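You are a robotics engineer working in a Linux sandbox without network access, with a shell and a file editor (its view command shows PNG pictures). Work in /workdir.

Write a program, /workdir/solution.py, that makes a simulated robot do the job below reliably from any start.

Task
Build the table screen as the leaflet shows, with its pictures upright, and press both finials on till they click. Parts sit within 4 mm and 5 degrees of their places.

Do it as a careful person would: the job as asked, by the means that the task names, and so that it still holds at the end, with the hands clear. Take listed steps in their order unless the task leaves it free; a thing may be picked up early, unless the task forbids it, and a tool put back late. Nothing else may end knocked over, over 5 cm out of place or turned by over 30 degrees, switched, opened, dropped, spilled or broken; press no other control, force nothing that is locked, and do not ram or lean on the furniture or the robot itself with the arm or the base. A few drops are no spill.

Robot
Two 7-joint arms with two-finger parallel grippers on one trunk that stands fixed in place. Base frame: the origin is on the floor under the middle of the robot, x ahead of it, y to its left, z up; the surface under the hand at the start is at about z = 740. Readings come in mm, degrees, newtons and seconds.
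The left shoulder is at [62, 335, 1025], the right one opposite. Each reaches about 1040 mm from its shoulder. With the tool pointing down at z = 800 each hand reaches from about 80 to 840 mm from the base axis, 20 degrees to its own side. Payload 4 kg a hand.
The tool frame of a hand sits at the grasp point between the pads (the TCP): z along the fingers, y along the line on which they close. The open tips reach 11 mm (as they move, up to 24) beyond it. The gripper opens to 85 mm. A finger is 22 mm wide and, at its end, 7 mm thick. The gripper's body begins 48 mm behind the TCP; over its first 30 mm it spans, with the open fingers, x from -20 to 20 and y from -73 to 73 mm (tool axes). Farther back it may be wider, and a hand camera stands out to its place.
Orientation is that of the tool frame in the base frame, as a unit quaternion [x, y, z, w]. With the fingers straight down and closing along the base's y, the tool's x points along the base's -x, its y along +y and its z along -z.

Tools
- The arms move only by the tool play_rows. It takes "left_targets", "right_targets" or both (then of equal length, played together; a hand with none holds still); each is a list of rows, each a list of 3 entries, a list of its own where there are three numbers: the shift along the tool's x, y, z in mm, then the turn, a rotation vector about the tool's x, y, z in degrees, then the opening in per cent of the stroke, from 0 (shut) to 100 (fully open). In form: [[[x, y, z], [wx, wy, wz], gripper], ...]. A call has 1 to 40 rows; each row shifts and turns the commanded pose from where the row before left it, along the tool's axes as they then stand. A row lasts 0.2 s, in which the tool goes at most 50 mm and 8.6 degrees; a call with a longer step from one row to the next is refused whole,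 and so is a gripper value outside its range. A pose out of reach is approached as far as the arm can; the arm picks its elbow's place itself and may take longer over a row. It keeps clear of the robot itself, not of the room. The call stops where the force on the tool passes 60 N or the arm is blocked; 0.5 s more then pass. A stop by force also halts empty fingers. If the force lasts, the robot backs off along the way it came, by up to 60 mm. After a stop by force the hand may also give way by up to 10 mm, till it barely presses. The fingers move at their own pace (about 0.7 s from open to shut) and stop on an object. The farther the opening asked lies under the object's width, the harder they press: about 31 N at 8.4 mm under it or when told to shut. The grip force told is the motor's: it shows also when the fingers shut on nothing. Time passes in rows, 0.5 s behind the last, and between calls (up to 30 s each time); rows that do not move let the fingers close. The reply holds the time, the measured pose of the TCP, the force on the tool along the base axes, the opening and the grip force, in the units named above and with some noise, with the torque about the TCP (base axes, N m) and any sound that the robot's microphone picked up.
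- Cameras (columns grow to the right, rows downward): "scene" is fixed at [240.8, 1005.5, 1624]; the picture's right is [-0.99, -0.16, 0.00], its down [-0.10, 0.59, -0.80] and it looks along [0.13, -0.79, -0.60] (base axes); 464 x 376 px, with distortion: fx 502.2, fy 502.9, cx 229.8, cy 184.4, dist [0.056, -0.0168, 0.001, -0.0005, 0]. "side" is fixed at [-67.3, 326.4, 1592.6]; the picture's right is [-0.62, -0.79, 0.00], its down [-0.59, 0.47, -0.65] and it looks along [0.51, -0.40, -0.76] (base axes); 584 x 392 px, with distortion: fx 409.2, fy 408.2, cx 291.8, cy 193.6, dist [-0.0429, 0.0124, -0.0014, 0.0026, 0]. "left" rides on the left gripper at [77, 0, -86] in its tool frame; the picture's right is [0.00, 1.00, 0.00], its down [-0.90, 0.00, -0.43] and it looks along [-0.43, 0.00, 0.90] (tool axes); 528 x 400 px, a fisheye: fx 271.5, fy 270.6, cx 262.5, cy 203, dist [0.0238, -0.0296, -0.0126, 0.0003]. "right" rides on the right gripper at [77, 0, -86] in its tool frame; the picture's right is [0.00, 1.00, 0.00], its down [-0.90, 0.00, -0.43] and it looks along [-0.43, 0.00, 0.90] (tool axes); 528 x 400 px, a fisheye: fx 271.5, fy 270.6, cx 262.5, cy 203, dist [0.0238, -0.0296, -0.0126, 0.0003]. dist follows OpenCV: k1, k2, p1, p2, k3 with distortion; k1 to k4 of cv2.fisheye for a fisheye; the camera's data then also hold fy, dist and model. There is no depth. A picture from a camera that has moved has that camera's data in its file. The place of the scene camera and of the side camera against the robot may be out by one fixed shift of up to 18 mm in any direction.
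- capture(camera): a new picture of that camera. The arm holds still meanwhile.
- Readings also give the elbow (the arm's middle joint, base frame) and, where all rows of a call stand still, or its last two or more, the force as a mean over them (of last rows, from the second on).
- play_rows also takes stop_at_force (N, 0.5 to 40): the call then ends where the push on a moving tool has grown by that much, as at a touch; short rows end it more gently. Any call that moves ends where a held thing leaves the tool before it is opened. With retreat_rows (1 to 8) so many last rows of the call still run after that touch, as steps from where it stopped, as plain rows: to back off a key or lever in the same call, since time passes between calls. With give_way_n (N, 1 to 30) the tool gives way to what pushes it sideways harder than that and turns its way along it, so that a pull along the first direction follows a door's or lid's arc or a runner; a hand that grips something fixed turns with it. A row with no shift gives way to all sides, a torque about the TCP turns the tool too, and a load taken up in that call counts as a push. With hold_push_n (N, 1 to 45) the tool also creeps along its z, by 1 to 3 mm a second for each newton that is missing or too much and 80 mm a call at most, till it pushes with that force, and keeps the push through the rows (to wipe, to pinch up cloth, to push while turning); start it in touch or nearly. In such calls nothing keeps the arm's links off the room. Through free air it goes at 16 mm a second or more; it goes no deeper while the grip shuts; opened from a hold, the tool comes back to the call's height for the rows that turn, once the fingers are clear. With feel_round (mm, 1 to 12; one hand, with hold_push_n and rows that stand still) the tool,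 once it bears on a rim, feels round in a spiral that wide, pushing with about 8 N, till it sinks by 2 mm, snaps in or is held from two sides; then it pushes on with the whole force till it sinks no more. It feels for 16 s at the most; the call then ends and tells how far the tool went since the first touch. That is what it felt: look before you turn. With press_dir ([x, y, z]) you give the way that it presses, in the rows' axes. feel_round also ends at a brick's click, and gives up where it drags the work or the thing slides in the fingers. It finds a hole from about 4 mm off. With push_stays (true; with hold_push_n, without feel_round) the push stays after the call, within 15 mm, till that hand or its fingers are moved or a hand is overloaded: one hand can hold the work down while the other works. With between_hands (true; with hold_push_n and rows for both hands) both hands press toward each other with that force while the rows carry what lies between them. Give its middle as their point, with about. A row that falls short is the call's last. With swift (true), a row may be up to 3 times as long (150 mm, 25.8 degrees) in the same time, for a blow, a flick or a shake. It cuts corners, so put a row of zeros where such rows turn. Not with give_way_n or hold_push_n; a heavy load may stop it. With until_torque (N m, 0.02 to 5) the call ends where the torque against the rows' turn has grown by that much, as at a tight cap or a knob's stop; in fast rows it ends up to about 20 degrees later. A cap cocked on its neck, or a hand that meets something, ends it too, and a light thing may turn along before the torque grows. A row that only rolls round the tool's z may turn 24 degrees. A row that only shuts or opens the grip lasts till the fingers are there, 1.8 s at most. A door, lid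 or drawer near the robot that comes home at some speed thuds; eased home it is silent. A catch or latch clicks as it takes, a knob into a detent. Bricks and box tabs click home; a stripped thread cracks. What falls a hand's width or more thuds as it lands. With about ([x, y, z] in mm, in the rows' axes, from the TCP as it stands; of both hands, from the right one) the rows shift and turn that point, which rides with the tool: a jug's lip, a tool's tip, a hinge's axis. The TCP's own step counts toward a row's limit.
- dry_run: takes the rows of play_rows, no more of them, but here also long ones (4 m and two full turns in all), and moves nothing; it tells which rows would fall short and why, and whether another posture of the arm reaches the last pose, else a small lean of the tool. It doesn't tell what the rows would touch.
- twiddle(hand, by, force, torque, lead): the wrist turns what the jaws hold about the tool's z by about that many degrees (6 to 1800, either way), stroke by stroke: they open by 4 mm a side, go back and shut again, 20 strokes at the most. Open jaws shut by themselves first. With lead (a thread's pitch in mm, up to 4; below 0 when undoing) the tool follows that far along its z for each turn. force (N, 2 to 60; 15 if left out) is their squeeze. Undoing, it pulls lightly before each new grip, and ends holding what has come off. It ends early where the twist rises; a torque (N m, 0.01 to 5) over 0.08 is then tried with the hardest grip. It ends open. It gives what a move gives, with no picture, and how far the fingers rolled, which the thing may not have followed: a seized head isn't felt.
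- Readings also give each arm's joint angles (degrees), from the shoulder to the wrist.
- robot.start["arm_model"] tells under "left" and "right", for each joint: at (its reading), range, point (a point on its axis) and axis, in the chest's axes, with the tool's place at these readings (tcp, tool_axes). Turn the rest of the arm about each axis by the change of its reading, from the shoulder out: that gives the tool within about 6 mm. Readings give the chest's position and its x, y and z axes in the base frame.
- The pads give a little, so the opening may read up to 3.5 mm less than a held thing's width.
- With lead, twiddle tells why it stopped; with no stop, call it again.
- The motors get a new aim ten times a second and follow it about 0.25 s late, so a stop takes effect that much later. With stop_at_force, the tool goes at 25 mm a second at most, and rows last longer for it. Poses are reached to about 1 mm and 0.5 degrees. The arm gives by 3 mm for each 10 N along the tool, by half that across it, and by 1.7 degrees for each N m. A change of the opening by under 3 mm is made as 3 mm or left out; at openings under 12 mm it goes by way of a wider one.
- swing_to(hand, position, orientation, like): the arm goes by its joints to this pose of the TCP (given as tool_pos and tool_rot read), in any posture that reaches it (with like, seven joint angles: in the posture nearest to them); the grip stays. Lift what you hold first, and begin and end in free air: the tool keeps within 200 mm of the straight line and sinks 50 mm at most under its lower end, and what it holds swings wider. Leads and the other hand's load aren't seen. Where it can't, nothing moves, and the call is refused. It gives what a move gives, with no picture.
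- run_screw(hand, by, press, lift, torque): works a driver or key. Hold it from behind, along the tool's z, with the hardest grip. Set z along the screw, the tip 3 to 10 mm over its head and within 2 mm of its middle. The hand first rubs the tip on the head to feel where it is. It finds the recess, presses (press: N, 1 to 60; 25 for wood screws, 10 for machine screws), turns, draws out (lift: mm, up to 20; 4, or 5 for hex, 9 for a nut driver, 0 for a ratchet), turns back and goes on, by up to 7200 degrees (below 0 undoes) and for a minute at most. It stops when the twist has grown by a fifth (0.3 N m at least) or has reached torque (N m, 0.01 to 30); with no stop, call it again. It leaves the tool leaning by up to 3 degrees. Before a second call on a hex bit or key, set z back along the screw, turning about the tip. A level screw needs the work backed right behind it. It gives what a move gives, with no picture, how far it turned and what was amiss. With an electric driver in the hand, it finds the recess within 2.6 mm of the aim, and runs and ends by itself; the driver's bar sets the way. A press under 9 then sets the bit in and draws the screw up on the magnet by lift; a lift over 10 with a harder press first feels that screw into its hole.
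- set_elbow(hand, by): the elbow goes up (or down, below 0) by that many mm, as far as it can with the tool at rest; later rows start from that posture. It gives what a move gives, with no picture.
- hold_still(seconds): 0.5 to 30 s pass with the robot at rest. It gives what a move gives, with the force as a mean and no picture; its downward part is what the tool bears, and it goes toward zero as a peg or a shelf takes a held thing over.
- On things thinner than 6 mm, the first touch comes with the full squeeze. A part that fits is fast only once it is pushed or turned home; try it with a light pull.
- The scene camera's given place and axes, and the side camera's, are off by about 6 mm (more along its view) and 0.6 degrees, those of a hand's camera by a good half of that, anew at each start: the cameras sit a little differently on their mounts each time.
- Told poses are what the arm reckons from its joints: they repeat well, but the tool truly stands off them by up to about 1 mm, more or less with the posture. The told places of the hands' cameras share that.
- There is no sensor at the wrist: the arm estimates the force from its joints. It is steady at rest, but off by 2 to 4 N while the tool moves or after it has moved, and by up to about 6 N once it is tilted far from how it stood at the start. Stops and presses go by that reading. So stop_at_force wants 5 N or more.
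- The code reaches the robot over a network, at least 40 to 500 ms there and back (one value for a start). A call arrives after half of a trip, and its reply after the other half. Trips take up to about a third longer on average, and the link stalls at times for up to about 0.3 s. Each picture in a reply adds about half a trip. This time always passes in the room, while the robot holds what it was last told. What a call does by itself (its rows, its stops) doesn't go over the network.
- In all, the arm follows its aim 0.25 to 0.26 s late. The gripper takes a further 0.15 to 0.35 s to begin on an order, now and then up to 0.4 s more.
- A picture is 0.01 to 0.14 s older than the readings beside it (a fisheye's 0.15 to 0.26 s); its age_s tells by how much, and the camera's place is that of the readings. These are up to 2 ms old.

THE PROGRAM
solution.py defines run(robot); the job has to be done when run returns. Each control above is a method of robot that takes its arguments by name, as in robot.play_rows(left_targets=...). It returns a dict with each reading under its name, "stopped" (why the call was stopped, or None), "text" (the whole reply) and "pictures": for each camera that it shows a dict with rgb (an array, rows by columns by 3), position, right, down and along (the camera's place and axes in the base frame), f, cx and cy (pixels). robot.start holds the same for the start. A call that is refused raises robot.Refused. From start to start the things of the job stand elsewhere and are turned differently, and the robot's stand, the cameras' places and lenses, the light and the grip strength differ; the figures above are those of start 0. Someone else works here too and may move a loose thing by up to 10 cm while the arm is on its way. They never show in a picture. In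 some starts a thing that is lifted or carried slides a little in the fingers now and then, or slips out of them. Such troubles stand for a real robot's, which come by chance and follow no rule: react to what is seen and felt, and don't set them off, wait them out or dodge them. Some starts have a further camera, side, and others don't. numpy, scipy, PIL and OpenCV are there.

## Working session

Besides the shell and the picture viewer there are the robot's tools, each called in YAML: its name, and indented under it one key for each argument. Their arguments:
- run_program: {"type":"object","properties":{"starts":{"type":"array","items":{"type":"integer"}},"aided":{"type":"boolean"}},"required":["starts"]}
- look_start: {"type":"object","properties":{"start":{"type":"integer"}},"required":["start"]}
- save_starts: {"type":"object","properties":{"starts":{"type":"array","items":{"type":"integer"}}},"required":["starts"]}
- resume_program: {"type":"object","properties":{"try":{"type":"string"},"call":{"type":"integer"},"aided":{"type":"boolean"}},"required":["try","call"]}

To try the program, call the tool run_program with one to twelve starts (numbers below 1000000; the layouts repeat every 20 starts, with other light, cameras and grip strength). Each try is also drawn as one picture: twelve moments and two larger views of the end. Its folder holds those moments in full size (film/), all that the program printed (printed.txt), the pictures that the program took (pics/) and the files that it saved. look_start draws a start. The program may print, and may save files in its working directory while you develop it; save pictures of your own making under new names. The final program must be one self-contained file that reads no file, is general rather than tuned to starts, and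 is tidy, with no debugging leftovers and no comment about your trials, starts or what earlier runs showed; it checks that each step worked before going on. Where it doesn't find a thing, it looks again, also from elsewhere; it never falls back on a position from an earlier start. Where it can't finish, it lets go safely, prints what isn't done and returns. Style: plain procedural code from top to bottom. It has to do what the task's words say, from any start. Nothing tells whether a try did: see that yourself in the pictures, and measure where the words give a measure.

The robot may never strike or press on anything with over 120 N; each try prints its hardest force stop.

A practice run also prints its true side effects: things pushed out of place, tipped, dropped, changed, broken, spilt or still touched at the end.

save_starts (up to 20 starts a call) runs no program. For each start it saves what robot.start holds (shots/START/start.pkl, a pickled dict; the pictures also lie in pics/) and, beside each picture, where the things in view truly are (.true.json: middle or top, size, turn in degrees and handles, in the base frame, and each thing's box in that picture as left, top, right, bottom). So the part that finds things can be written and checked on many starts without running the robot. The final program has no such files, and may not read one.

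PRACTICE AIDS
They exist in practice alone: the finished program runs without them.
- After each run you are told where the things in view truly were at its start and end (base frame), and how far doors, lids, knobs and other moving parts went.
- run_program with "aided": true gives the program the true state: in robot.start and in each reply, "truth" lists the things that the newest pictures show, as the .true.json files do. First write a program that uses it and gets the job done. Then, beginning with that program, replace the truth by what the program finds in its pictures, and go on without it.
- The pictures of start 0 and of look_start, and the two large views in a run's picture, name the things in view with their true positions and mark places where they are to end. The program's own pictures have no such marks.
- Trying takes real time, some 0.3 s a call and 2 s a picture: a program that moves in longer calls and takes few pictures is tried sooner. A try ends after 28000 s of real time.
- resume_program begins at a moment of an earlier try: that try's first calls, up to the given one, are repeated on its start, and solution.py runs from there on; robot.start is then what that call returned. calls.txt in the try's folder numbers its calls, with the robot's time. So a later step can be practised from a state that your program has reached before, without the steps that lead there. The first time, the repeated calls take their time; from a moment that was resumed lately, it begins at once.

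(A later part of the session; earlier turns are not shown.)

```bash
cd /workdir; cp -r src /tmp/src_025; cat tools/ed.py; cat tools/rec.py; cat tools/build.sh; cat tools/evalr.py; cat tools/dbg.py
```

```text
def sub(p,a,b):
    s=open(p).read(); assert s.count(a)==1,(p,a,s.count(a)); open(p,'w').write(s.replace(a,b))
def cut(p,a,b,new):
    s=open(p).read(); i=s.index(a); j=s.index(b,i) if b else len(s); open(p,'w').write(s[:i]+new+s[j:])
A,B,C,D,E,F=['/workdir/src/'+n for n in('a_shapes.py','b_vision.py','c_motion.py','d_finding.py','e_grasping.py','f_building.py')]


# ---- practice only: record every reply
import pickle as _pk, time as _tm, traceback as _tb, zlib as _zl, base64 as _b64, copy as _cp
_run = run
_NAME = {'base':'screen base','brace':'carved brace','post':'grooved post','plum panel':'plum blossom panel','finial':'brass finial','leaflet':'screen leaflet'}
class _Rec:
    def __init__(s, r): s._r = r; s.start = r.start; s.Refused = r.Refused; s.log = [('start', {}, r.start)]; s.snaps = []; s.truth = []; s.t = 0; s.share = 0
    def __getattr__(s, n):
        def f(**k):
            try: o = getattr(s._r, n)(**k)
            except s.Refused as e: s.log.append((n, k, ('refused', str(e)))); _say('REFUSED', n, e); raise
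            s.log.append((n, k, o)); s.t = o.get('time_s', s.t)
            if n != 'capture' and o.get('truth'): s.now = o['truth']
            if n == 'capture': s.truth = (o.get('truth') or []) + (s.truth if s.log[-2][0] == 'capture' else [])
            heard = [l for l in o['text'].split('\n') if not l.startswith(('time_s', 'left', 'right', 'chest')) and l.strip()] if n != 'capture' else []
            if o.get('stopped') or heard: _say('stop:', o.get('stopped'), heard, [o.get(h + '_ft_force') for h in HANDS])
            return o
        return f
def _say(*a):
    with open('notes.txt', 'a') as f: print(f'[{len(_R.log) - 1} t{_R.t:.0f}]', *a, file=f)
def _show(tag, hand, *names):
    o = _R.log[-1][2]
    print(tag, round(_R.t), np.round(arms[hand]['pose'][:3, 3], 1), arms[hand]['force'], (o.get('stopped') or '')[:17], [l[:90] for l in o['text'].split('\n') if not l.startswith(('time_s', 'left', 'right', 'chest', 'stopped')) and l.strip()] or '', end=' ')
    for n in names:
        c = [t for t in _R.now if t['name'] == _NAME.get(n, n)]
        if c:
            t = min(c, key=lambda t: np.linalg.norm((arms[hand]['pose'][:3, 3] - t['centre']) * [1, 1, .2])); print('|', n[:4], *[int(v) for v in t['centre']], 'y', int(t['yaw']), 't', t['tilt'], 'foot', int(t['foot_top_z'][0] - 773), end=' ')
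    print()
def _state():
    sc = [{k: v for k, v in i.items() if k != 'shape'} for i in scene]
    ar = {h: dict(a, held=next((n for n, i in enumerate(scene) if i is a['held']), None)) for h, a in arms.items()}
    return _cp.deepcopy((sc, ar))
def _restore(st):
    scene[:] = [dict(i, shape=SHAPES[i['kind']]) for i in st[0]]
    for h, a in st[1].items(): arms[h] = dict(a, held=None if a['held'] is None else scene[a['held']])
def _err(it):
    c = [t for t in _R.truth if t['name'] == _NAME.get(it['kind'], it['kind'])]
    if not c: return ''
    p = middle_of(it); t = min(c, key=lambda t: np.linalg.norm(p - t['centre']))
    ax = it['pose'][:3, 2] if it['kind'] == 'finial' else it['pose'][:3, 0]
    per = 180 if it['kind'] in ALIKE and it['kind'] != 'finial' else 360
    off = 90 if it['kind'] in ('leaflet', 'post board', 'panel board', 'brace') else 0
    return f"E{np.round(p - t['centre'], 1)} y{(heading(ax) - t['yaw'] - off + per / 2) % per - per / 2:.1f} t{np.degrees(np.arccos(min(1, it['pose'][2, 2]))):.1f}/{t['tilt']}"
def _wrap(name, after=None):
    f = globals().get(name)
    if f is None: return
    def g(robot, *a, **k):
        idx = lambda x: ('item', next((n for n, i in enumerate(scene) if i is x), None)) if isinstance(x, dict) and 'shape' in x else None if callable(x) else x
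        _R.snaps.append((name, len(_R.log) - 1, [idx(x) for x in a], _state()))
        old = [x['pose'] if isinstance(x, dict) and 'shape' in x else None for x in a]
        try: r = f(robot, *a, **k)
        except Trouble as e: _say(name, 'TROUBLE', e); raise
        try:
            if after: after(r, old, *a)
        except Exception as e: _say('REC ERROR', name, repr(e))
        return r
    globals()[name] = g
def _after_item(tag):
    def after(r, old, hand, item, *a):
        _say(tag, hand[0], item['kind'], np.round(np.array(r if r is not None else 0, float), 2), round(_R.share, 2), 'd', np.round(step_between(old[1] @ shift(*item['shape']['middle']), item['pose'] @ shift(*item['shape']['middle'])), 1), _err(item), ('| base ' + _err(the_base()) + ''.join(' p' + str(np.round(carry(inverse(the_base()['pose']) @ p['pose'], 175 * UP) - carry(p['seat'], 175 * UP), 1)[:2]) for p in seated() if p['kind'] == 'post')) if tag in ('meas', 'seat') else '')
    return after
_wrap('measure_in_hand', _after_item('meas')); _wrap('check_seat', _after_item('seat')); _wrap('look_around', lambda r, old, item: _after_item('around')(0, [0] + old, '-', item)); _wrap('look_closely', _after_item('close')); _wrap('fit_part'); _wrap('hand_over', lambda r, *a: _say('HAND OVER', r)); _wrap('lay_down', lambda *a: _say('LAID DOWN')); _wrap('seat_part'); _wrap('close_on', lambda r, o, h, i, g, *a: _say('grip', h[0], i['kind'], arms[h]['width'], 'cost', g['cost']))
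_bo, _bm = best_of, best_match
def best_of(*a): _R.share = _bo(*a); return _R.share
def best_match(*a):
    r = _bm(*a); _R.share = r['share'] if r else 0; return r
_wrap('survey', lambda *a: _say('survey', [(i['kind'][:8], round(i.get('share', 0), 2)) for i in scene[3:]]))
def run(robot):
    global _R
    np.set_printoptions(precision=2, suppress=True, linewidth=250, legacy='1.25')
    r = _R = _Rec(robot); t = _tm.time()
    try:
        if '_RESUME' in globals():
            _restore(_pk.loads(_b64.b64decode(_RESUME))); take_readings(r.start)
            for _a in arms.values(): _a['aim'] = _a['pose']
            globals().get('experiment', build)(r)
        else: _run(r)
    except Exception: _tb.print_exc(limit=-3)
    finally:
        for e in r.log:
            if isinstance(e[2], dict) and e[0] != 'start':
                for p in e[2].get('pictures', {}).values(): p['rgb'] = None
        _pk.dump(r.log, open('log.pkl', 'wb')); _pk.dump(r.snaps, open('snaps.pkl', 'wb')); print('real', round(_tm.time() - t), 'cpu', round(_tm.process_time()), 'sim', r.t)
#!/bin/bash
# usage: build.sh [extra.py]  -> solution.py with recorder
cd /workdir; cat src/[a-z]_*.py $1 tools/rec.py > solution.py; python3 -m py_compile solution.py && wc -l solution.py
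"""replays surveys offline: usage evalr.py RUN[:k] ...  (k-th survey, default all)"""
import sys; sys.path.insert(0,'/workdir/tools')
from dbg import *
from multiprocessing import Pool
def views_between(m,R,a,b):
    V=[]; truth=[]
    for i in range(a+1,b+1):
        n,k,o=R.L[i]
        if n=='hold_still':
            R.i=i-1; V+=m.look(R,R.L[i+1][1]['camera']); truth=truth+R.truth
    return V,truth
def one(arg):
    run,*ks=arg.split(':'); m=module(); R=Run(m,run); out=[]
    S=[(x,(R.S+[(0,len(R.L)-1)])[j+1][1]) for j,x in enumerate(R.S) if x[0]=='survey']
    for k,(sn,end) in enumerate(S):
        if ks and str(k) not in ks: continue
        if k>2 and not ks: break
        R.restore(sn)
        for a in m.arms.values(): a.setdefault('offset',None)
        if m.holder(): continue
        if k==0:
            m.set_up_arms(R.L[0][2])
            for h in m.HANDS: m.learn_table_looks(m.make_view(R.L[0][2]['pictures'][h],h,m.where(h),m.arms[h]['width']))
        V,truth=views_between(m,R,sn[1],end); V=V[:8]
        if os.environ.get('SET'): exec(os.environ['SET'],m.__dict__)
        t=time.time()
        try: m.recognise(V)
        except m.Trouble as e: out.append(f'{run} {k} TROUBLE {e}'); continue
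        R.truth=truth; s=f'{run} s{k} {time.time()-t:.0f}s'
        for it in m.scene[3:]:
            if 'seat' in it: continue
            tr=R.true(it); e=np.linalg.norm(m.middle_of(it)-tr['centre']) if tr else -1
            if e>(8 if it['kind']!='leaflet' else 25) or it.get('share',1)<0.5 or (tr and it['kind']!='finial' and abs(np.degrees(np.arccos(min(1,abs(it['pose'][2,2]))))-min(tr['tilt'],180-tr['tilt']))>12): s+=f" | {it['kind']} err {e:.0f} sh {it.get('share',0):.2f}"
        for kind in dict(m.SEATS):
            d=sum(p==kind for p,_ in m.SEATS)-len(m.of_kind(kind))
            if d: s+=f' | MISSING {d} {kind}'
        out.append(s)
    return out
if __name__=='__main__':
    for o in Pool(2).imap(one,sys.argv[1:]):
        for l in o: print(l,flush=True)
import sys,glob,pickle,types,time,os
import numpy as np
from PIL import Image,ImageDraw
np.set_printoptions(precision=2,suppress=True,linewidth=200)
def source():
    return ''.join(open(f).read() for f in sorted(glob.glob('/workdir/src/[a-z]_*.py')))
def module():
    m=types.ModuleType('sol'); open('/tmp/sol_src.py','w').write(source()); exec(compile(source(),'/tmp/sol_src.py','exec'),m.__dict__); return m
def draw(m,view,items,others,scale=2,crop=None,margin=25,gain=1.0):
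    im=Image.fromarray(np.clip(view['rgb']*gain,0,255).astype(np.uint8)); im=im.resize((im.width*scale,im.height*scale),Image.BICUBIC); d=ImageDraw.Draw(im); allp=[]
    for it in items:
        e=m.outline(view,it,others)
        if not len(e['points']): continue
        T=m.inverse(view['pose'])@it['pose']; q,n,f,off=m.find_edges(view,e,T,2); p=m.to_pixels(view,m.carry(T,e['points'])); allp.append(p)
        for a,ok,o in zip((p+.5)*scale,f,off):
            c=(0,255,0) if ok and abs(o)<.8 else (255,255,0) if ok else (255,0,255); d.rectangle([a[0]-.5,a[1]-.5,a[0]+.5,a[1]+.5],fill=c)
    if crop is True and allp:
        p=np.vstack(allp); crop=(max(0,p[:,0].min()-margin),max(0,p[:,1].min()-margin),min(528,p[:,0].max()+margin),min(400,p[:,1].max()+margin))
    if crop and crop is not True: im=im.crop([int(c*scale) for c in crop])
    return im.rotate(180)
def pack(ims,out='/workdir/v/a.png',width=1800):
    x=y=h=0; pos=[]
    for im in ims:
        if x+im.width>width and x: x=0;y+=h+2;h=0
        pos.append((x,y)); x+=im.width+2; h=max(h,im.height)
    W=Image.new('RGB',(max(p[0]+i.width for p,i in zip(pos,ims)),y+h))
    for p,im in zip(pos,ims): W.paste(im,p)
    W.save(out)
def oldview(m,f,width=85.1):
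    r=pickle.load(open(f,'rb')); h=list(r['pictures'])[0]; T=m.shift(*r['pose'][0]); T[:3,:3]=r['pose'][1]
    if 'read' in r: width=r['read'][h+'_gripper_width']
    v=m.make_view(r['pictures'][h],h,T,width); v['r']=r; return v
def rundir(s,lo=8,hi=10):
    return sorted(d for d in glob.glob(f'/workdir/runs/*_start{s}') if lo<=int(os.path.basename(d)[:3])<=hi)[-1]
def load_run(m,d):
    """views (with 'truth','call') of a recorded run"""
    L=pickle.load(open(d+'/log.pkl','rb')); st=L[0][2]; m.set_up_arms(st); V=[]
    files=sorted(f for f in glob.glob(d+'/pics/*.png') if not os.path.basename(f).startswith('000')); k=0
    first=[]
    for h in m.HANDS:
        a=m.arms[h]; v=m.make_view(st['pictures'][h],h,a['pose'],a['width']); v['reading']=a['pose']; v['call']=0; first.append(v)
    for i,(n,kw,o) in enumerate(L[1:],1):
        if not isinstance(o,dict): continue
        if n=='capture':
            h=kw['camera']; p=dict(o['pictures'][h]); p['rgb']=np.array(Image.open(files[k]).convert('RGB')); k+=1
            if h not in m.HANDS: continue
            a=m.arms[h]; v=m.make_view(p,h,a['pose'],a['width']); v['reading']=a['pose']; v['truth']=o.get('truth'); v['call']=i; V.append(v)
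        elif 'left_tool_pos' in o: m.take_readings(o)
    return L,first,V
import copy,json
NAME={'base':'screen base','brace':'carved brace','post':'grooved post','plum panel':'plum blossom panel','finial':'brass finial','leaflet':'screen leaflet'}
class Run:
    """replays measure / look_closely snapshots offline"""
    def __init__(s,m,d):
        s.m=m; s.d='/workdir/runs/'+d; s.L=pickle.load(open(s.d+'/log.pkl','rb')); s.S=pickle.load(open(s.d+'/snaps.pkl','rb'))
        s.Refused=RuntimeError
        caps=[i for i,e in enumerate(s.L) if e[0]=='capture' and isinstance(e[2],dict)]
        s.files={}
        fs=sorted((f for f in glob.glob(s.d+'/pics/*.png') if not os.path.basename(f).startswith('000')),key=lambda f:int(os.path.basename(f).split('_')[0]))
        for i in caps:
            f=f"{s.d}/pics/{i:03d}_{s.L[i][1]['camera']}.png"
            s.files[i]=f
        if not all(os.path.exists(f) for f in s.files.values()): s.files=dict(zip(caps,fs))
    def restore(s,snap):
        m=s.m; st=copy.deepcopy(snap[3]); m.scene[:]=[dict(i,shape=m.SHAPES[i['kind']]) for i in st[0]]
        for h,a in st[1].items(): m.arms[h]=dict(a,held=None if a['held'] is None else m.scene[a['held']])
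        s.i=snap[1]
        return [m.scene[a[1]] if isinstance(a,tuple) and a[:1]==('item',) and a[1] is not None else a for a in snap[2]]
    def hold_still(s,**k):
        s.i+=1; assert s.L[s.i][0]=='hold_still',s.L[s.i][0]; s.truth=s.L[s.i][2].get('truth') or []; return s.L[s.i][2]
    def capture(s,camera):
        s.i+=1; n,k,o=s.L[s.i]; assert n=='capture' and k['camera']==camera
        p=dict(o['pictures'][camera]); p['rgb']=np.array(Image.open(s.files[s.i]).convert('RGB')); s.truth=s.truth+(o.get('truth') or [])
        return dict(o,pictures={camera:p})
    def snaps(s,name,call=None): return [x for x in s.S if x[0]==name and (call is None or x[1]<call<=x[1]+3)]
    def true(s,it):
        c=[t for t in s.truth if t['name']==NAME.get(it['kind'],it['kind'])]
        p=s.m.middle_of(it); return min(c,key=lambda t:np.linalg.norm(p-t['centre'])) if c else None
def spy(m):
    if not hasattr(m,'_look'):
        m._look=m.look
        def look(*a): m.VIEWS=m._look(*a); return m.VIEWS
        m.look=look
```

```bash
cd /workdir; cat runs/02[2-5]_start*/notes.txt | grep "stop:" | sed -E 's/^\[[0-9]+ t[0-9]+\] //; s/\[\[.*$//; s/[0-9]+(\.[0-9]+)?/N/g' | sort | uniq -c | sort -rn | head -30 | cut -c1-330
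```

```text
     66 stop: stopped in row N (right hand): the force on the tool changed by as much as was asked; the commanded pose now lies on the row's line, as far along as the tool got ["stopped in row N (right hand): the force on the tool changed by as much as was asked; the commanded pose now lies on the row's line, as far along as the
     44 stop: None ['heard: snap'] 
     43 stop: None ['heard: thud'] 
      6 stop: stopped in row N (right hand): the held thing left the tool; the commanded pose is now the measured one ['stopped in row N (right hand): the held thing left the tool; the commanded pose is now the measured one'] 
      4 stop: stopped in row N (left hand): the held thing left the tool; the commanded pose is now the measured one ['stopped in row N (left hand): the held thing left the tool; the commanded pose is now the measured one'] 
      4 stop: stopped (left hand): the held thing left the tool; the commanded pose is now the measured one ['heard: thud', 'stopped (left hand): the held thing left the tool; the commanded pose is now the measured one'] 
      3 stop: stopped in row N (left hand): the held thing left the tool; the commanded pose is now the measured one ['heard: thud', 'stopped in row N (left hand): the held thing left the tool; the commanded pose is now the measured one'] 
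      3 stop: stopped in row N (left hand): the force on the tool changed by as much as was asked; the commanded pose now lies on the row's line, as far along as the tool got ["stopped in row N (left hand): the force on the tool changed by as much as was asked; the commanded pose now lies on the row's line, as far along as the t
      2 stop: None ['heard: thud, thud'] 
      1 stop: stopped in row N (left hand): the force on the tool changed by as much as was asked; the commanded pose now lies on the row's line, as far along as the tool got ['heard: snap', "stopped in row N (left hand): the force on the tool changed by as much as was asked; the commanded pose now lies on the row's line, as far
      1 stop: None ['heard: thud, thud, thud, thud'] 
      1 stop: None ['heard: thud, thud, thud'] 
```

```bash
cd /workdir; cat > /tmp/e1.py <<'EOF'
exec(open('/workdir/tools/ed.py').read())
sub(C,'''def after_move(hand, reply):
    arm = arms[hand]
''','''def after_move(hand, reply, give=0.0):
    """Takes in a reply. A hand may lag behind its aim by what it gives under load; beyond that it has fallen short."""
    arm = arms[hand]
''')
sub(C,'''    if reply["stopped"] or distance > 4 + np.linalg.norm(arm["force"]) or angle > 3:
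        arm["aim"] = arm["pose"]
''','''    if reply["stopped"] or distance > arm["lag"] + give + 4 or angle > 3:
        arm["aim"], distance = arm["pose"], 0.0
    arm["lag"] = distance
''')
sub(C,'''"opening": 85.0, "held": None, "grip": None,''','''"opening": 85.0, "lag": 0.0, "held": None, "grip": None,''')
sub(C,'''        reply = after_move(hand, robot.play_rows(**{hand + "_targets": rows}, **options))
''','''        reply = robot.play_rows(**{hand + "_targets": rows}, **options)
        after_move(hand, reply, options.get("stop_at_force", 0))
''')
sub(C,'''< 30:
        reply = move(robot, hand, goal, 3, **options)''','''< 30:
        arms[hand]["aim"] = arms[hand]["pose"]
        reply = move(robot, hand, goal, 3, **options)''')
sub(E,'''    if gap(aimed(hand), where(hand))[0] > 2:
        move(robot, hand, where(hand), 4)''','''    if arms[hand]["lag"] > 2:
        move(robot, hand, where(hand), 4)''')
sub(C,'''            raise Trouble(f"the {item['kind']} slipped out of the {hand} hand")
    return reply
''','''            raise Trouble(f"the {item['kind']} slipped out of the {hand} hand")
''')
sub(C,'''    return after_move(hand, robot.play_rows(**{hand + "_targets": [row]}))''','''    after_move(hand, robot.play_rows(**{hand + "_targets": [row]}))''')
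sub(C,'''        arm["force"] = np.array(reply[hand + "_ft_force"])
    return reply
''','''        arm["force"] = np.array(reply[hand + "_ft_force"])
''')
EOF
python3 /tmp/e1.py; grep -n "set_opening(\|take_readings(\|after_move(" src/*.py | grep -v "^src/[a-z_]*.py:[0-9]*:def" | grep "=.*\(set_opening\|take_readings\|after_move\)("; sed -i 's/for h,a in st\[1\].items(): m.arms\[h\]=dict(a,held/for h,a in st[1].items(): m.arms[h]=dict({"lag":0.0},**a); m.arms[h]=dict(m.arms[h],held/' tools/dbg.py; sed -i "s/for h, a in st\[1\].items(): arms\[h\] = dict(a, held/for h, a in st[1].items(): arms[h] = dict(a, lag=0.0, held/" tools/rec.py; cat src/[a-z]_*.py > solution.py; python3 -m py_compile solution.py; cat tools/mockall.sh
```

```text
#!/bin/bash
cd /workdir; export OMP_NUM_THREADS=1 OPENBLAS_NUM_THREADS=1
echo ${@:-$(seq 0 19)} | tr ' ' '\n' | xargs -P 2 -n 1 python3 tools/mock.py 2>&1
```

run_program:
  starts: [120,121,122]

```text
start 120: the program ran to its end; ended at 1314 s after 462 calls; force stops 0; side effects: none; picture: runs/026_start120/film.png
truly, at the start (base frame, mm): screen base middle [389.0, -7.0, 756.0], turned -127.0 degrees; carved brace middle [415.0, -182.0, 789.0], turned -90.0 degrees; carved brace middle [414.0, -244.0, 789.0], turned -90.0 degrees; carved brace middle [414.0, -306.0, 789.0], turned -90.0 degrees; carved brace middle [414.0, -368.0, 789.0], turned -90.0 degrees; grooved post middle [503.0, -225.0, 851.0], turned 180.0 degrees; grooved post middle [502.0, -325.0, 851.0], turned 180.0 degrees; narrow panel middle [466.0, 300.0, 769.0], turned -91.0 degrees; middle rail middle [406.0, 301.0, 756.0], turned -91.0 degrees; plum blossom panel middle [536.0, 298.0, 801.0], turned -91.0 degrees; top rail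 middle [336.0, 278.0, 767.0], turned 69.0 degrees; brass finial middle [340.0, -290.0, 758.0], turned 74.0 degrees; brass finial middle [539.0, -268.0, 758.0], turned -62.0 degrees; post board middle [433.0, -275.0, 755.0], turned -90.0 degrees; panel board middle [441.0, 300.0, 751.0], turned -91.0 degrees; screen leaflet middle [776.0, -10.0, 873.0], turned -71.0 degrees
truly, at the end (base frame, mm): screen base middle [388.0, -6.0, 756.0], turned -127.0 degrees; carved brace middle [367.0, -90.0, 798.0], turned -127.0 degrees; carved brace middle [314.0, -50.0, 798.0], turned 53.0 degrees; carved brace middle [462.0, 38.0, 798.0], turned -127.0 degrees; carved brace middle [461.0, -254.0, 754.0], turned -176.0 degrees; grooved post middle [503.0, -225.0, 851.0], turned 180.0 degrees; grooved post middle [502.0, -325.0, 851.0], turned 180.0 degrees; narrow panel middle [466.0, 300.0, 769.0], turned -91.0 degrees; middle rail middle [406.0, 301.0, 756.0], turned -91.0 degrees; plum blossom panel middle [536.0, 298.0, 801.0], turned -91.0 degrees; top rail middle [336.0, 278.0, 767.0], turned 69.0 degrees; brass finial middle [343.0, -292.0, 758.0], turned -22.0 degrees; brass finial middle [535.0, -269.0, 758.0], turned -158.0 degrees; panel board middle [441.0, 300.0, 751.0], turned -91.0 degrees; post board middle [433.0, -275.0, 755.0], turned -90.0 degrees
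Trying again: the brace slipped out of the right hand
Trying again: there is no way to take the brace
Trying again: there is no way to take the brace
Trying again: there is no way to take the brace
Trying again: there is no way to take the brace
Trying again: there is no way to take the brace
Trying again: there is no way to take the brace
Trying again: there is no way to take the brace
Trying again: there is no way to take the brace
Trying again: there is no way to take the brace
Not done: brace, post, post, narrow panel, middle rail, plum panel, top rail, finial, finial

start 121: the program ran to its end; ended at 1002 s after 523 calls; force stops 0; side effects: none; picture: runs/026_start121/film.png
truly, at the start (base frame, mm): screen base middle [329.0, 21.0, 756.0], turned -33.0 degrees; carved brace middle [406.0, -197.0, 789.0], turned -94.0 degrees; carved brace middle [402.0, -259.0, 789.0], turned -94.0 degrees; carved brace middle [398.0, -321.0, 789.0], turned -94.0 degrees; carved brace middle [393.0, -382.0, 789.0], turned -94.0 degrees; grooved post middle [491.0, -246.0, 851.0], turned 176.0 degrees; grooved post middle [484.0, -346.0, 851.0], turned 176.0 degrees; narrow panel middle [457.0, 366.0, 769.0], turned -96.0 degrees; middle rail middle [397.0, 373.0, 756.0], turned -96.0 degrees; plum blossom panel middle [526.0, 358.0, 801.0], turned -96.0 degrees; top rail middle [320.0, 290.0, 767.0], turned -85.0 degrees; brass finial middle [350.0, -190.0, 758.0], turned -109.0 degrees; brass finial middle [569.0, -291.0, 749.0], turned -156.0 degrees; post board middle [418.0, -291.0, 755.0], turned -94.0 degrees; screen leaflet middle [775.0, 24.0, 873.0], turned -95.0 degrees; panel board middle [432.0, 369.0, 751.0], turned -96.0 degrees
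truly, at the end (base frame, mm): screen base middle [329.0, 22.0, 756.0], turned -34.0 degrees; carved brace middle [414.0, 5.0, 798.0], turned -34.0 degrees; carved brace middle [377.0, -51.0, 798.0], turned 146.0 degrees; carved brace middle [282.0, 94.0, 798.0], turned -34.0 degrees; carved brace middle [245.0, 39.0, 798.0], turned 146.0 degrees; grooved post middle [396.0, -23.0, 854.0], turned 146.0 degrees; grooved post middle [263.0, 66.0, 854.0], turned -34.0 degrees; narrow panel middle [330.0, 21.0, 793.0], turned -34.0 degrees; middle rail middle [329.0, 22.0, 820.0], turned -34.0 degrees; plum blossom panel middle [330.0, 22.0, 879.0], turned 146.0 degrees; top rail middle [330.0, 22.0, 951.0], turned 146.0 degrees; brass finial middle [260.0, 68.0, 960.0], turned 32.0 degrees; brass finial middle [399.0, -25.0, 960.0], turned 78.0 degrees; panel board middle [432.0, 369.0, 751.0], turned -96.0 degrees; post board middle [418.0, -291.0, 755.0], turned -94.0 degrees
The screen is built.

start 122: the program ran to its end; ended at 1047 s after 562 calls; force stops 0; side effects: none; picture: runs/026_start122/film.png
truly, at the start (base frame, mm): screen base middle [336.0, 67.0, 756.0], turned -164.0 degrees; carved brace middle [428.0, -233.0, 789.0], turned -100.0 degrees; carved brace middle [418.0, -294.0, 789.0], turned -100.0 degrees; carved brace middle [407.0, -355.0, 789.0], turned -100.0 degrees; carved brace middle [396.0, -416.0, 789.0], turned -100.0 degrees; grooved post middle [508.0, -290.0, 851.0], turned 170.0 degrees; grooved post middle [491.0, -389.0, 851.0], turned 170.0 degrees; narrow panel middle [457.0, 332.0, 769.0], turned -89.0 degrees; middle rail middle [397.0, 369.0, 756.0], turned 70.0 degrees; plum blossom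 panel middle [527.0, 333.0, 801.0], turned -89.0 degrees; top rail middle [332.0, 330.0, 767.0], turned -89.0 degrees; brass finial middle [482.0, -441.0, 758.0], turned 104.0 degrees; brass finial middle [481.0, -244.0, 758.0], turned 160.0 degrees; post board middle [431.0, -327.0, 755.0], turned -100.0 degrees; panel board middle [432.0, 332.0, 751.0], turned -89.0 degrees; screen leaflet middle [750.0, -67.0, 873.0], turned -110.0 degrees
truly, at the end (base frame, mm): screen base middle [336.0, 67.0, 756.0], turned -164.0 degrees; carved brace middle [268.0, 13.0, 798.0], turned -164.0 degrees; carved brace middle [250.0, 77.0, 798.0], turned 16.0 degrees; carved brace middle [422.0, 58.0, 798.0], turned -164.0 degrees; carved brace middle [404.0, 121.0, 798.0], turned 16.0 degrees; grooved post middle [259.0, 45.0, 854.0], turned 16.0 degrees; grooved post middle [413.0, 90.0, 854.0], turned -164.0 degrees; narrow panel middle [336.0, 68.0, 793.0], turned 16.0 degrees; middle rail middle [335.0, 67.0, 820.0], turned -164.0 degrees; plum blossom panel middle [336.0, 67.0, 879.0], turned -164.0 degrees; top rail middle [337.0, 67.0, 951.0], turned -164.0 degrees; brass finial middle [256.0, 44.0, 960.0], turned -82.0 degrees; brass finial middle [416.0, 90.0, 960.0], turned -7.0 degrees; post board middle [430.0, -328.0, 755.0], turned -100.0 degrees; panel board middle [431.0, 332.0, 751.0], turned -89.0 degrees
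Trying again: the post has slid in the fingers
Trying again: the finial slipped out of the right hand
The screen is built.
```

```bash
cd /workdir; ls runs/026_start120 runs/026_start120/film; ls runs/026_start120/pics | wc -l; grep -n "left the tool\|thud" runs/026_start120/calls.txt | head; sed -n 100,135p runs/026_start120/calls.txt | cut -c1-200; cat tools/why.py
```

```text
runs/026_start120:
calls.txt
film
film.png
pics
printed.txt
solution.py

runs/026_start120/film:
00_0s.png
01_30s.png
02_105s.png
03_135s.png
04_167s.png
05_246s.png
06_310s.png
07_494s.png
08_649s.png
09_851s.png
10_1205s.png
11_1314s.png
278
100 224.2 s play_rows
101 225.5 s play_rows
102 228.4 s play_rows
103 232.9 s swing_to
104 234.9 s play_rows
105 239.9 s swing_to
106 241.9 s play_rows
107 246.2 s swing_to
108 247.3 s hold_still
109 247.5 s capture
110 247.8 s capture
111 249.1 s play_rows
112 251.9 s play_rows
113 253.1 s hold_still
114 253.3 s capture
115 253.6 s capture
116 254.9 s play_rows
117 257.4 s play_rows
118 258.5 s hold_still
119 258.7 s capture
120 259.0 s capture
121 261.1 s play_rows
122 262.4 s play_rows
123 263.9 s play_rows
124 267.2 s play_rows
125 268.4 s hold_still
126 268.6 s capture
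127 268.8 s capture
128 270.4 s play_rows
129 272.3 s play_rows
130 277.9 s swing_to
131 279.6 s play_rows
132 280.7 s hold_still
133 280.9 s capture
134 281.9 s play_rows
135 284.0 s play_rows
import sys; sys.path.insert(0,'tools')
from dbg import *
m=module(); R=Run(m,sys.argv[1]); call=int(sys.argv[2])
sn=[x for x in R.S if x[1]>=call][0]; print(sn[0],sn[1]); R.restore(sn)
for it in m.of_kind(sys.argv[3] if len(sys.argv)>3 else 'finial'):
    if 'seat' in it: continue
    if it['kind']=='finial': it["pose"]=m.frame(it["pose"][:3,3],it["pose"][:3,2],np.cross(m.UP,it["pose"][:3,2]))
    others=m.things_about(it)
    print(m.middle_of(it), it['pose'][:3,2], [(o['kind'],round(m.distance_between(o,it),1),m.carry(m.inverse(o['pose']),m.middle_of(it)),it['pose'][:3,2]@o['pose'][:3,:3]) for o in others if m.distance_between(o,it)<30 and o['kind']!='table'])
    t=time.time(); P=m.pinches(it); print(len(P),time.time()-t)
    for h,g,op in m.open_grasps(it,P)[:4]:
        pose=m.grasp_pose(it,g); print(h,round(g['cost'],1),round(g['width'],1),op,round(m.clearance(m.hand_at(pose,op),others),1),'closing',pose[:3,1]@it['pose'][:3,:3],'tip',m.carry(m.inverse(it['pose'])@pose,m.tip_reach(g['width'])*m.Z))
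    try: c=m.choose_grasp(it,m.SEATS[len(m.seated())][1]); print('choice',c[0],c[1]['cost'],c[1]['rough'],time.time()-t)
    except m.Trouble as e: print(e)
```

View /workdir/runs/026_start120/film.png

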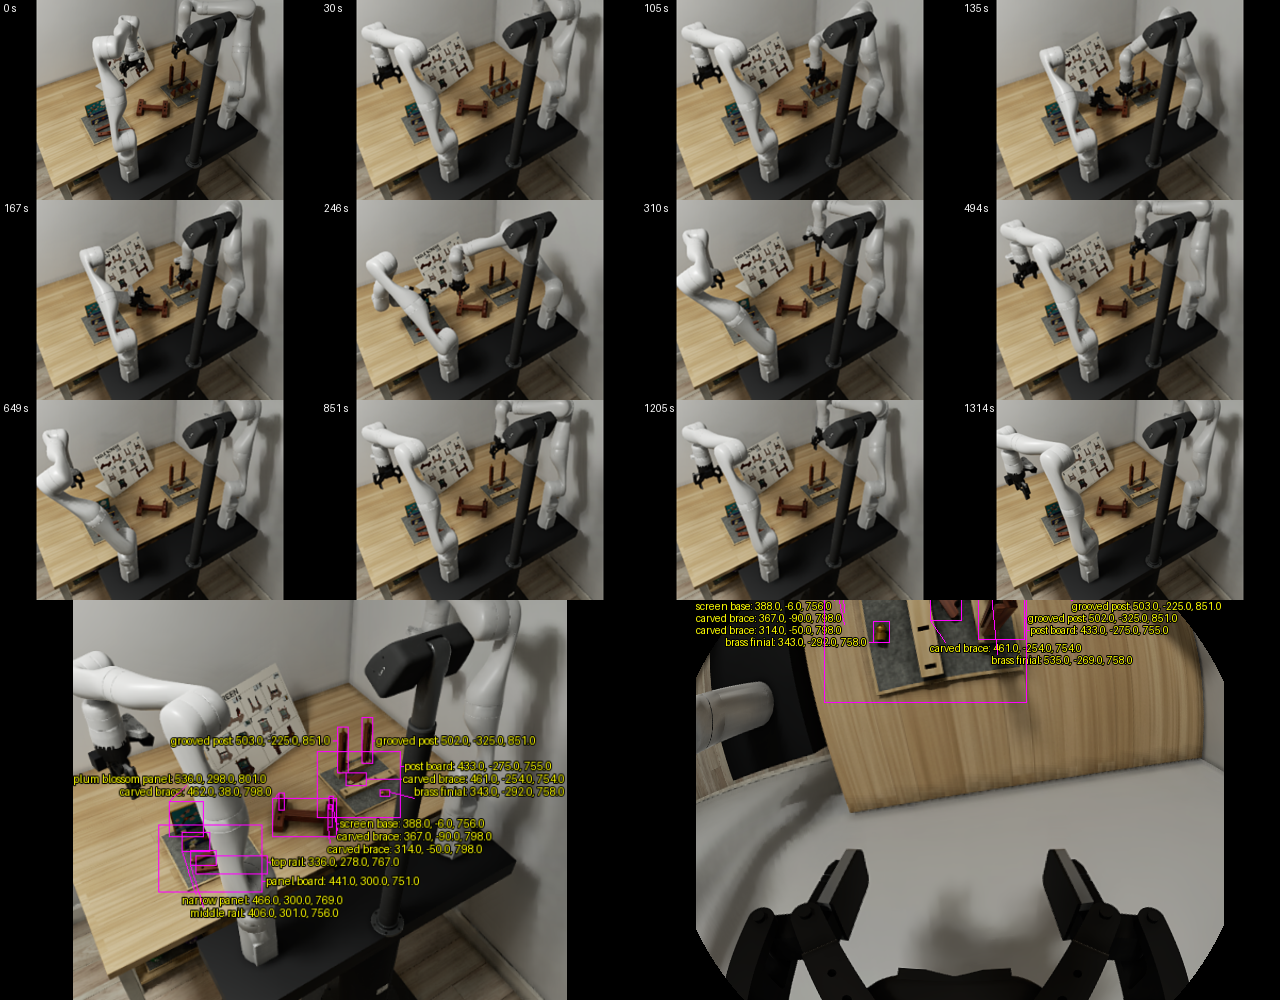

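```bash
cd /workdir; cat tools/fall.py; cat tools/mock.py | head -80
```

```text
"""planner test: a part lies somewhere in some rest; usage fall.py KIND N [seed]"""
import sys; sys.path.insert(0,'/workdir/tools')
from mock import *
from multiprocessing import Pool
def case(arg):
    kind,seed=arg; g=np.random.default_rng(seed); s=int(g.integers(20)); m=module(); st,S=scene_of(m,s); r=Mock(m,st)
    m.set_up_arms(st); m.scene[:]=[m.thing('table',m.shift(z=740)),m.thing('mast',m.shift(z=740)),m.thing('wall',m.shift(0,-640,740))]+[m.thing(*x) for x in S]
    n=int(g.choice([i for i,x in enumerate(m.SEATS) if x[0]==kind])); base=m.the_base()
    for k,seat in m.SEATS[:n]:
        it=[i for i in m.of_kind(k) if 'seat' not in i][0]; it['seat'],it['pose']=seat,base['pose']@seat
    loose=[i for i in m.of_kind(kind) if 'seat' not in i]; it=loose[0]; m.scene[:]=m.things_about(*loose[1:]); src=m.middle_of(it)
    rests=m.RESTS[kind]+({'brace':[m.turn(),m.turn(y=59.4),m.turn(y=37.3)],'post':[m.turn()]}.get(kind,[]))
    if os.environ.get('REST'): rests=[rests[int(i)] for i in os.environ['REST'].split(',')]
    ri=int(g.integers(len(rests))); others=m.things_about(it)
    while True:
        p=src+(m.middle_of(base)-src)*g.uniform(0,1.1)+g.normal(size=3)*40; T=m.turn(z=g.uniform(0,360))@rests[ri]
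        T=m.shift(*(p[:2]-m.carry(T,it['shape']['middle'])[:2]),740-m.carry(T,it['shape']['corners'])[:,2].min())@T; it['pose']=m.laid_down(kind,T)
        if p[0]>260 and m.clearance(dict(it,pose=m.shift(z=1)@it['pose']),others)>0.3: break
    m.fit=lambda *a,**k:[1]; m.find_base=lambda *a:True; m.look=lambda robot,*h:[robot.hold_still(.5)][:0]; m.look_closely=lambda *a:(0,0); m.measure_in_hand=lambda *a,**k:1; m.find_again=lambda *a:(0,0)
    info=[]
    def cs(robot,hand,item,seat): item['seat'],item['pose']=seat,m.the_base()['pose']@seat
    m.check_seat=cs; co=m.close_on
    def close_on(robot,hand,item,grasp,*a): r.width=grasp['width']; info.append(f"{hand[0]}{grasp['width']:.0f}{'R' if grasp['rough'] else ''}/{grasp['cost']:.0f}"); return co(robot,hand,item,grasp,*a)
    m.close_on=close_on
    for nm in('hand_over','lay_down'):
        def w(*a,f=getattr(m,nm),nm=nm): o=f(*a); info.append(nm.upper()+str(o or '')); return o
        setattr(m,nm,w)
    if os.environ.get('SET'): exec(os.environ['SET'],m.__dict__)
    t=time.time(); start=m.middle_of(it); near=sorted((round(m.distance_between(o,it)),o['kind']) for o in others if o['kind']!='table')[:2]
    for h in m.HANDS: m.park(r,h)
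    res='ok'
    try: m.fit_part(r,*m.SEATS[n])
    except m.Trouble as e: res='FAIL '+str(e)
    return f"{seed} L{s} n{n} rest{ri} {start.round()} {near} {res} {time.time()-t:.0f}s {' '.join(info)}"
if __name__=='__main__':
    kind=sys.argv[1]; n=int(sys.argv[2]); s0=int(sys.argv[3]) if len(sys.argv)>3 else 0
    for l in Pool(2).imap(case,[(kind,s0+i) for i in range(n)]): print(l,flush=True)
"""kinematic mock: no pictures, perception stubbed by the recorded scene"""
import sys; sys.path.insert(0,'/workdir/tools')
from dbg import *
from scipy.spatial.transform import Rotation as Ro
class Mock:
    class Refused(Exception): pass
    def __init__(s,m,st):
        s.m=m; s.start=st; m.set_up_arms(st); s.n=0; s.t=0; s.calls=[]
        s.a={h:dict(pose=a['pose'],q=a['joints'],w=85.) for h,a in m.arms.items()}; s.width=None
    def reply(s):
        r={'stopped':None,'text':'heard: snap'}; s.n+=1
        for h,a in s.a.items(): r.update({h+'_tool_pos':a['pose'][:3,3],h+'_tool_rot':Ro.from_matrix(a['pose'][:3,:3]).as_quat(),h+'_joint angles':a['q'],h+'_gripper_width':a['w'],h+'_ft_force':np.zeros(3)})
        return r
    def play_rows(s,**k):
        for h,a in s.a.items():
            for row in k.get(h+'_targets',[]):
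                assert np.linalg.norm(row[0])<=50 and np.linalg.norm(row[1])<=8.6 and 0<=row[2]<=100
                a['pose']=a['pose']@s.m.nudge(row[0]+row[1]); q=s.m.solve(h,a['pose'],a['q']); s.t+=.2
                if q is None or abs(q-a['q']).max()>60 or (abs(q)>s.m.arms[h]['range'][:,1]).any(): print('      !!IK trouble',h,q,a['q'])
                if q is not None: a['q']=q
                if row[2]>0: a['w']=row[2]*.85
                elif s.width: a['w']=s.width; s.width=None
        s.t+=.8; return s.reply()
    def swing_to(s,hand,position,orientation,like):
        a=s.a[hand]; T=s.m.shift(*position); T[:3,:3]=Ro.from_quat(orientation).as_matrix(); s.t+=1+abs(a['q']-like).max()/22
        a['pose']=T; a['q']=np.array(like); s.calls.append((hand,np.round(position),np.round(like))); return s.reply()
    def hold_still(s,seconds): s.t+=1; return s.reply()
def scene_of(m,s):
    if os.path.exists(f'/workdir/v/scene{s}.pkl') and s not in(8,17): S=pickle.load(open(f'/workdir/v/scene{s}.pkl','rb'))[0]
    else: S=[]
    L=pickle.load(open(rundir(s)+'/log.pkl','rb')); truth={}
    for t in L[0][2]['truth']+[t for e in L[1:] if isinstance(e[2],dict) for t in e[2].get('truth',[])]:
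        if all(np.linalg.norm(np.subtract(t['centre'],o['centre']))>15 for o in truth.get(t['name'],[])): truth.setdefault(t['name'],[]).append(t)
    sh,tu=m.shift,m.turn; out=[]
    def flat(t,off): return sh(*t['centre'][:2],740)@tu(z=t['yaw']+off)
    out.append(('base',flat(truth['screen base'][0],0)))
    out+=[x for x in S if x[0]=='leaflet'] or [('leaflet',flat(truth['screen leaflet'][0],90))]
    for k in m.RACKS:
        P=flat(truth[k][0],90); out.append((k,P)); out+=[(p,P@x) for p,x in m.RACKS[k]]
    t=truth['middle rail'][0]; out.append(('middle rail',sh(*t['centre'])@tu(z=t['yaw'])@tu(x=t['tilt'])@sh(z=-7)))
    t=truth['top rail'][0]; out+=[x for x in S if x[0]=='top rail'] or [('top rail',sh(*t['centre'])@tu(z=t['yaw'])@tu(x=t['tilt'])@sh(z=-18))]
    for t in truth['brass finial']: out.append(('finial',sh(*t['centre'])@tu(z=t['yaw']+(90 if t['tilt']!=90 else 0))@tu(y=90)@sh(z=-14.5)))
    return L[0][2],out
def trial(s,edit=None,verbose=False):
    m=module(); st,S=scene_of(m,s); r=Mock(m,st)
    if edit: S=edit(m,S)
    def rec(views):
        if not m.of_kind('base'): m.scene.extend(m.thing(*x) for x in S)
    m.fit=lambda *a,**k:[1]; m.find_base=lambda *a:True; m.recognise=rec; m.look=lambda robot,*h:[robot.hold_still(.5)][:0]; m.look_closely=lambda *a:(0,0); m.measure_in_hand=lambda *a,**k:1; m.find_again=lambda *a:(0,0)
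    def cs(robot,hand,item,seat): item['seat'],item['pose']=seat,m.the_base()['pose']@seat
    m.check_seat=cs
    co=m.close_on
    def close_on(robot,hand,item,grasp,*a): r.width=grasp['width']; return co(robot,hand,item,grasp,*a)
    m.close_on=close_on; sp=m.seat_part; info=[]
    def seat_part(robot,hand,item,seat,drop):
        t=time.time(); n=len(r.calls); g=m.inverse(m.arms[hand]['grip']); sp(robot,hand,item,seat,drop)
        info.append(f"{item['kind'][:3]}:{hand[0]}{np.degrees(np.arccos(-g[2,2])):.0f}/{len(r.calls)-n}")
    m.seat_part=seat_part
    for nm in('hand_over','lay_down'):
        def w(*a,f=getattr(m,nm),nm=nm): o=f(*a); info.append(nm.upper()+str(o or '')); return o
        setattr(m,nm,w)
    if not verbose: m.print=lambda *a,**k:None if str(a[0]).startswith(('The screen',)) else print('    ',*a)
    if os.environ.get('FIRST'):
        def pr(*a):
            if str(a[0]).startswith('Trying'): raise KeyboardInterrupt(a[0])
        m.print=pr
    t=time.time()
    try: m.run(r); res='ok'
    except (m.Trouble,KeyboardInterrupt) as e: res=str(e)
    print(s,res,'cpu',round(time.time()-t),'sim',round(r.t),'calls',r.n,'swings',len(r.calls),' '.join(info),flush=True); return m,r
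if __name__=='__main__':
    for s in map(int,sys.argv[1:]): trial(s)
```

```bash
cd /workdir; cat > tools/tight.py <<'EOF'
"""is there any grasp for a part that rests close to other things? usage tight.py KIND N [seed]; env REST, SET, NEAR"""
import sys; sys.path.insert(0,'/workdir/tools')
from mock import *
from multiprocessing import Pool
CACHE={}
def setup(kind,seed):
    g=np.random.default_rng(seed); s=int(g.integers(20)); m=module()
    if s not in CACHE: CACHE[s]=scene_of(m,s)
    st,S=CACHE[s]
    m.set_up_arms(st); m.scene[:]=[m.thing('table',m.shift(z=740)),m.thing('mast',m.shift(z=740)),m.thing('wall',m.shift(0,-640,740))]+[m.thing(*x) for x in S]
    n=int(g.choice([i for i,x in enumerate(m.SEATS) if x[0]==kind])); base=m.the_base()
    for k,seat in m.SEATS[:n]:
        it=[i for i in m.of_kind(k) if 'seat' not in i][0]; it['seat'],it['pose']=seat,base['pose']@seat
    loose=[i for i in m.of_kind(kind) if 'seat' not in i]; it=loose[0]; src=m.middle_of(it)
    rests=m.RESTS[kind]+({'brace':[m.turn(y=59.4)],'post':[m.turn()]}.get(kind,[]))
    if os.environ.get('REST'): rests=[rests[int(i)] for i in os.environ['REST'].split(',')]
    ri=int(g.integers(len(rests))); others=m.things_about(it); atbase=g.uniform()<float(os.environ.get('BASE',0.25))
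    while True:
        p=(m.middle_of(base) if atbase else src)+g.normal(size=3)*(70 if atbase else 45); T=m.turn(z=g.uniform(0,360))@rests[ri]
        T=m.shift(*(p[:2]-m.carry(T,it['shape']['middle'])[:2]),740-m.carry(T,it['shape']['corners'])[:,2].min())@T; it['pose']=m.laid_down(kind,T)
        up=dict(it,pose=m.shift(z=1)@it['pose'])
        if p[0]>260 and 0.3<m.clearance(up,[o for o in others if o['kind']!='table']) and any(m.distance_between(dict(o,shape=m.shape([x for x in o['shape']['solids'] if x['corners'][:,2].max()>10])) ,up)<float(os.environ.get('NEAR',15)) for o in others if o['kind'] in('base',*m.RACKS,*m.RESTS) and m.distance_between(o,up)<20): break
    if os.environ.get('SET'): exec(os.environ['SET'],m.__dict__)
    return m,it,n,ri,s
def case(arg):
    kind,seed=arg; m,it,n,ri,s=setup(kind,seed); t=time.time(); others=m.things_about(it)
    o=min((o for o in others if o['kind'] in('base',*m.RACKS)),key=lambda o:m.distance_between(o,it,300)); L=m.inverse(o['pose'])@it['pose']
    try: h,g,op=m.choose_grasp(it,m.SEATS[n][1]); res=f"ok {h[0]} w{g['width']:.0f} op{op:.0f} {'R' if g['rough'] else ''}{g['cost']:.0f}"
    except m.Trouble as e: res='FAIL'
    return f"{seed} L{s} n{n} rest{ri} {o['kind']} {m.carry(L,it['shape']['middle']).round()[:2]} long {m.heading(L[:3,it['shape']['half'].argmax()]):.0f} {res} {time.time()-t:.0f}s"
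if __name__=='__main__':
    kind=sys.argv[1]; n=int(sys.argv[2]); s0=int(sys.argv[3]) if len(sys.argv)>3 else 0
    seeds=[int(x) for x in os.environ['SEEDS'].split()] if os.environ.get('SEEDS') else range(s0,s0+n)
    out=[]
    for l in Pool(2).imap(case,[(kind,i) for i in seeds]):
        out.append(l)
        if 'FAIL' in l or os.environ.get('ALL'): print(l,flush=True)
    print(sum('FAIL' in l for l in out),'fail of',len(out),'rough',sum(' R' in l for l in out))
EOF
export OMP_NUM_THREADS=1; time python3 tools/tight.py brace 120
```

```text
2 L16 n1 rest0 post board [16. 45.] long 114 FAIL 1s
21 L6 n3 rest1 post board [25.  5.] long 73 FAIL 1s
24 L7 n1 rest3 post board [ 14. -27.] long -104 FAIL 1s
28 L13 n3 rest0 post board [ 32. -77.] long -49 FAIL 1s
33 L17 n1 rest1 post board [-56.  13.] long 62 FAIL 1s
40 L11 n2 rest0 post board [ 39. -79.] long -56 FAIL 1s
45 L18 n2 rest2 post board [ 20. -34.] long 112 FAIL 1s
52 L19 n2 rest1 post board [28. 27.] long 82 FAIL 1s
62 L8 n2 rest2 post board [ 20. -92.] long -95 FAIL 0s
64 L10 n3 rest3 base [103. -47.] long 87 FAIL 1s
67 L15 n1 rest2 post board [ 15. -16.] long -95 FAIL 1s
68 L9 n1 rest2 post board [43. 17.] long -96 FAIL 0s
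70 L12 n1 rest1 post board [38. 62.] long 57 FAIL 1s
74 L3 n3 rest1 post board [-55. -37.] long 55 FAIL 1s
78 L14 n1 rest0 post board [20. 68.] long 105 FAIL 1s
83 L14 n1 rest2 post board [ 20. -32.] long 80 FAIL 0s
86 L19 n2 rest0 post board [ 17. -31.] long 98 FAIL 1s
89 L17 n2 rest1 post board [-64.  27.] long 60 FAIL 1s
109 L11 n2 rest1 post board [-58. -24.] long 69 FAIL 1s
110 L11 n3 rest2 post board [ 22. -20.] long 73 FAIL 1s
111 L9 n0 rest2 post board [15. 57.] long 96 FAIL 0s
21 fail of 120 rough 18
real	0m43.727s
user	1m23.290s
sys	0m1.043s
```

```bash
cd /workdir; cat > /tmp/e2.py <<'EOF'
exec(open('/workdir/tools/ed.py').read())
sub(E,'''(0, 0.25, -0.25, 0.5, -0.5), (0, 10''','''(0, 0.25, -0.25, 0.5, -0.5, 0.8, -0.8), (0, 10''')
sub(E,'''if width > 70 or''','''if width > 78 or''')
sub(E,'''        opening, above = grasp["width"] + spare, [way_in''','''        opening, above = min(85.0, grasp["width"] + spare), [way_in''')
EOF
python3 /tmp/e2.py; export OMP_NUM_THREADS=1; time python3 tools/tight.py brace 120
```

```text
2 L16 n1 rest0 post board [16. 45.] long 114 FAIL 1s
21 L6 n3 rest1 post board [25.  5.] long 73 FAIL 1s
28 L13 n3 rest0 post board [ 32. -77.] long -49 FAIL 1s
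40 L11 n2 rest0 post board [ 39. -79.] long -56 FAIL 1s
45 L18 n2 rest2 post board [ 20. -34.] long 112 FAIL 1s
52 L19 n2 rest1 post board [28. 27.] long 82 FAIL 1s
68 L9 n1 rest2 post board [43. 17.] long -96 FAIL 1s
70 L12 n1 rest1 post board [38. 62.] long 57 FAIL 1s
78 L14 n1 rest0 post board [20. 68.] long 105 FAIL 1s
83 L14 n1 rest2 post board [ 20. -32.] long 80 FAIL 1s
86 L19 n2 rest0 post board [ 17. -31.] long 98 FAIL 1s
110 L11 n3 rest2 post board [ 22. -20.] long 73 FAIL 1s
111 L9 n0 rest2 post board [15. 57.] long 96 FAIL 1s
13 fail of 120 rough 26
real	0m56.265s
user	1m46.924s
sys	0m0.871s
```

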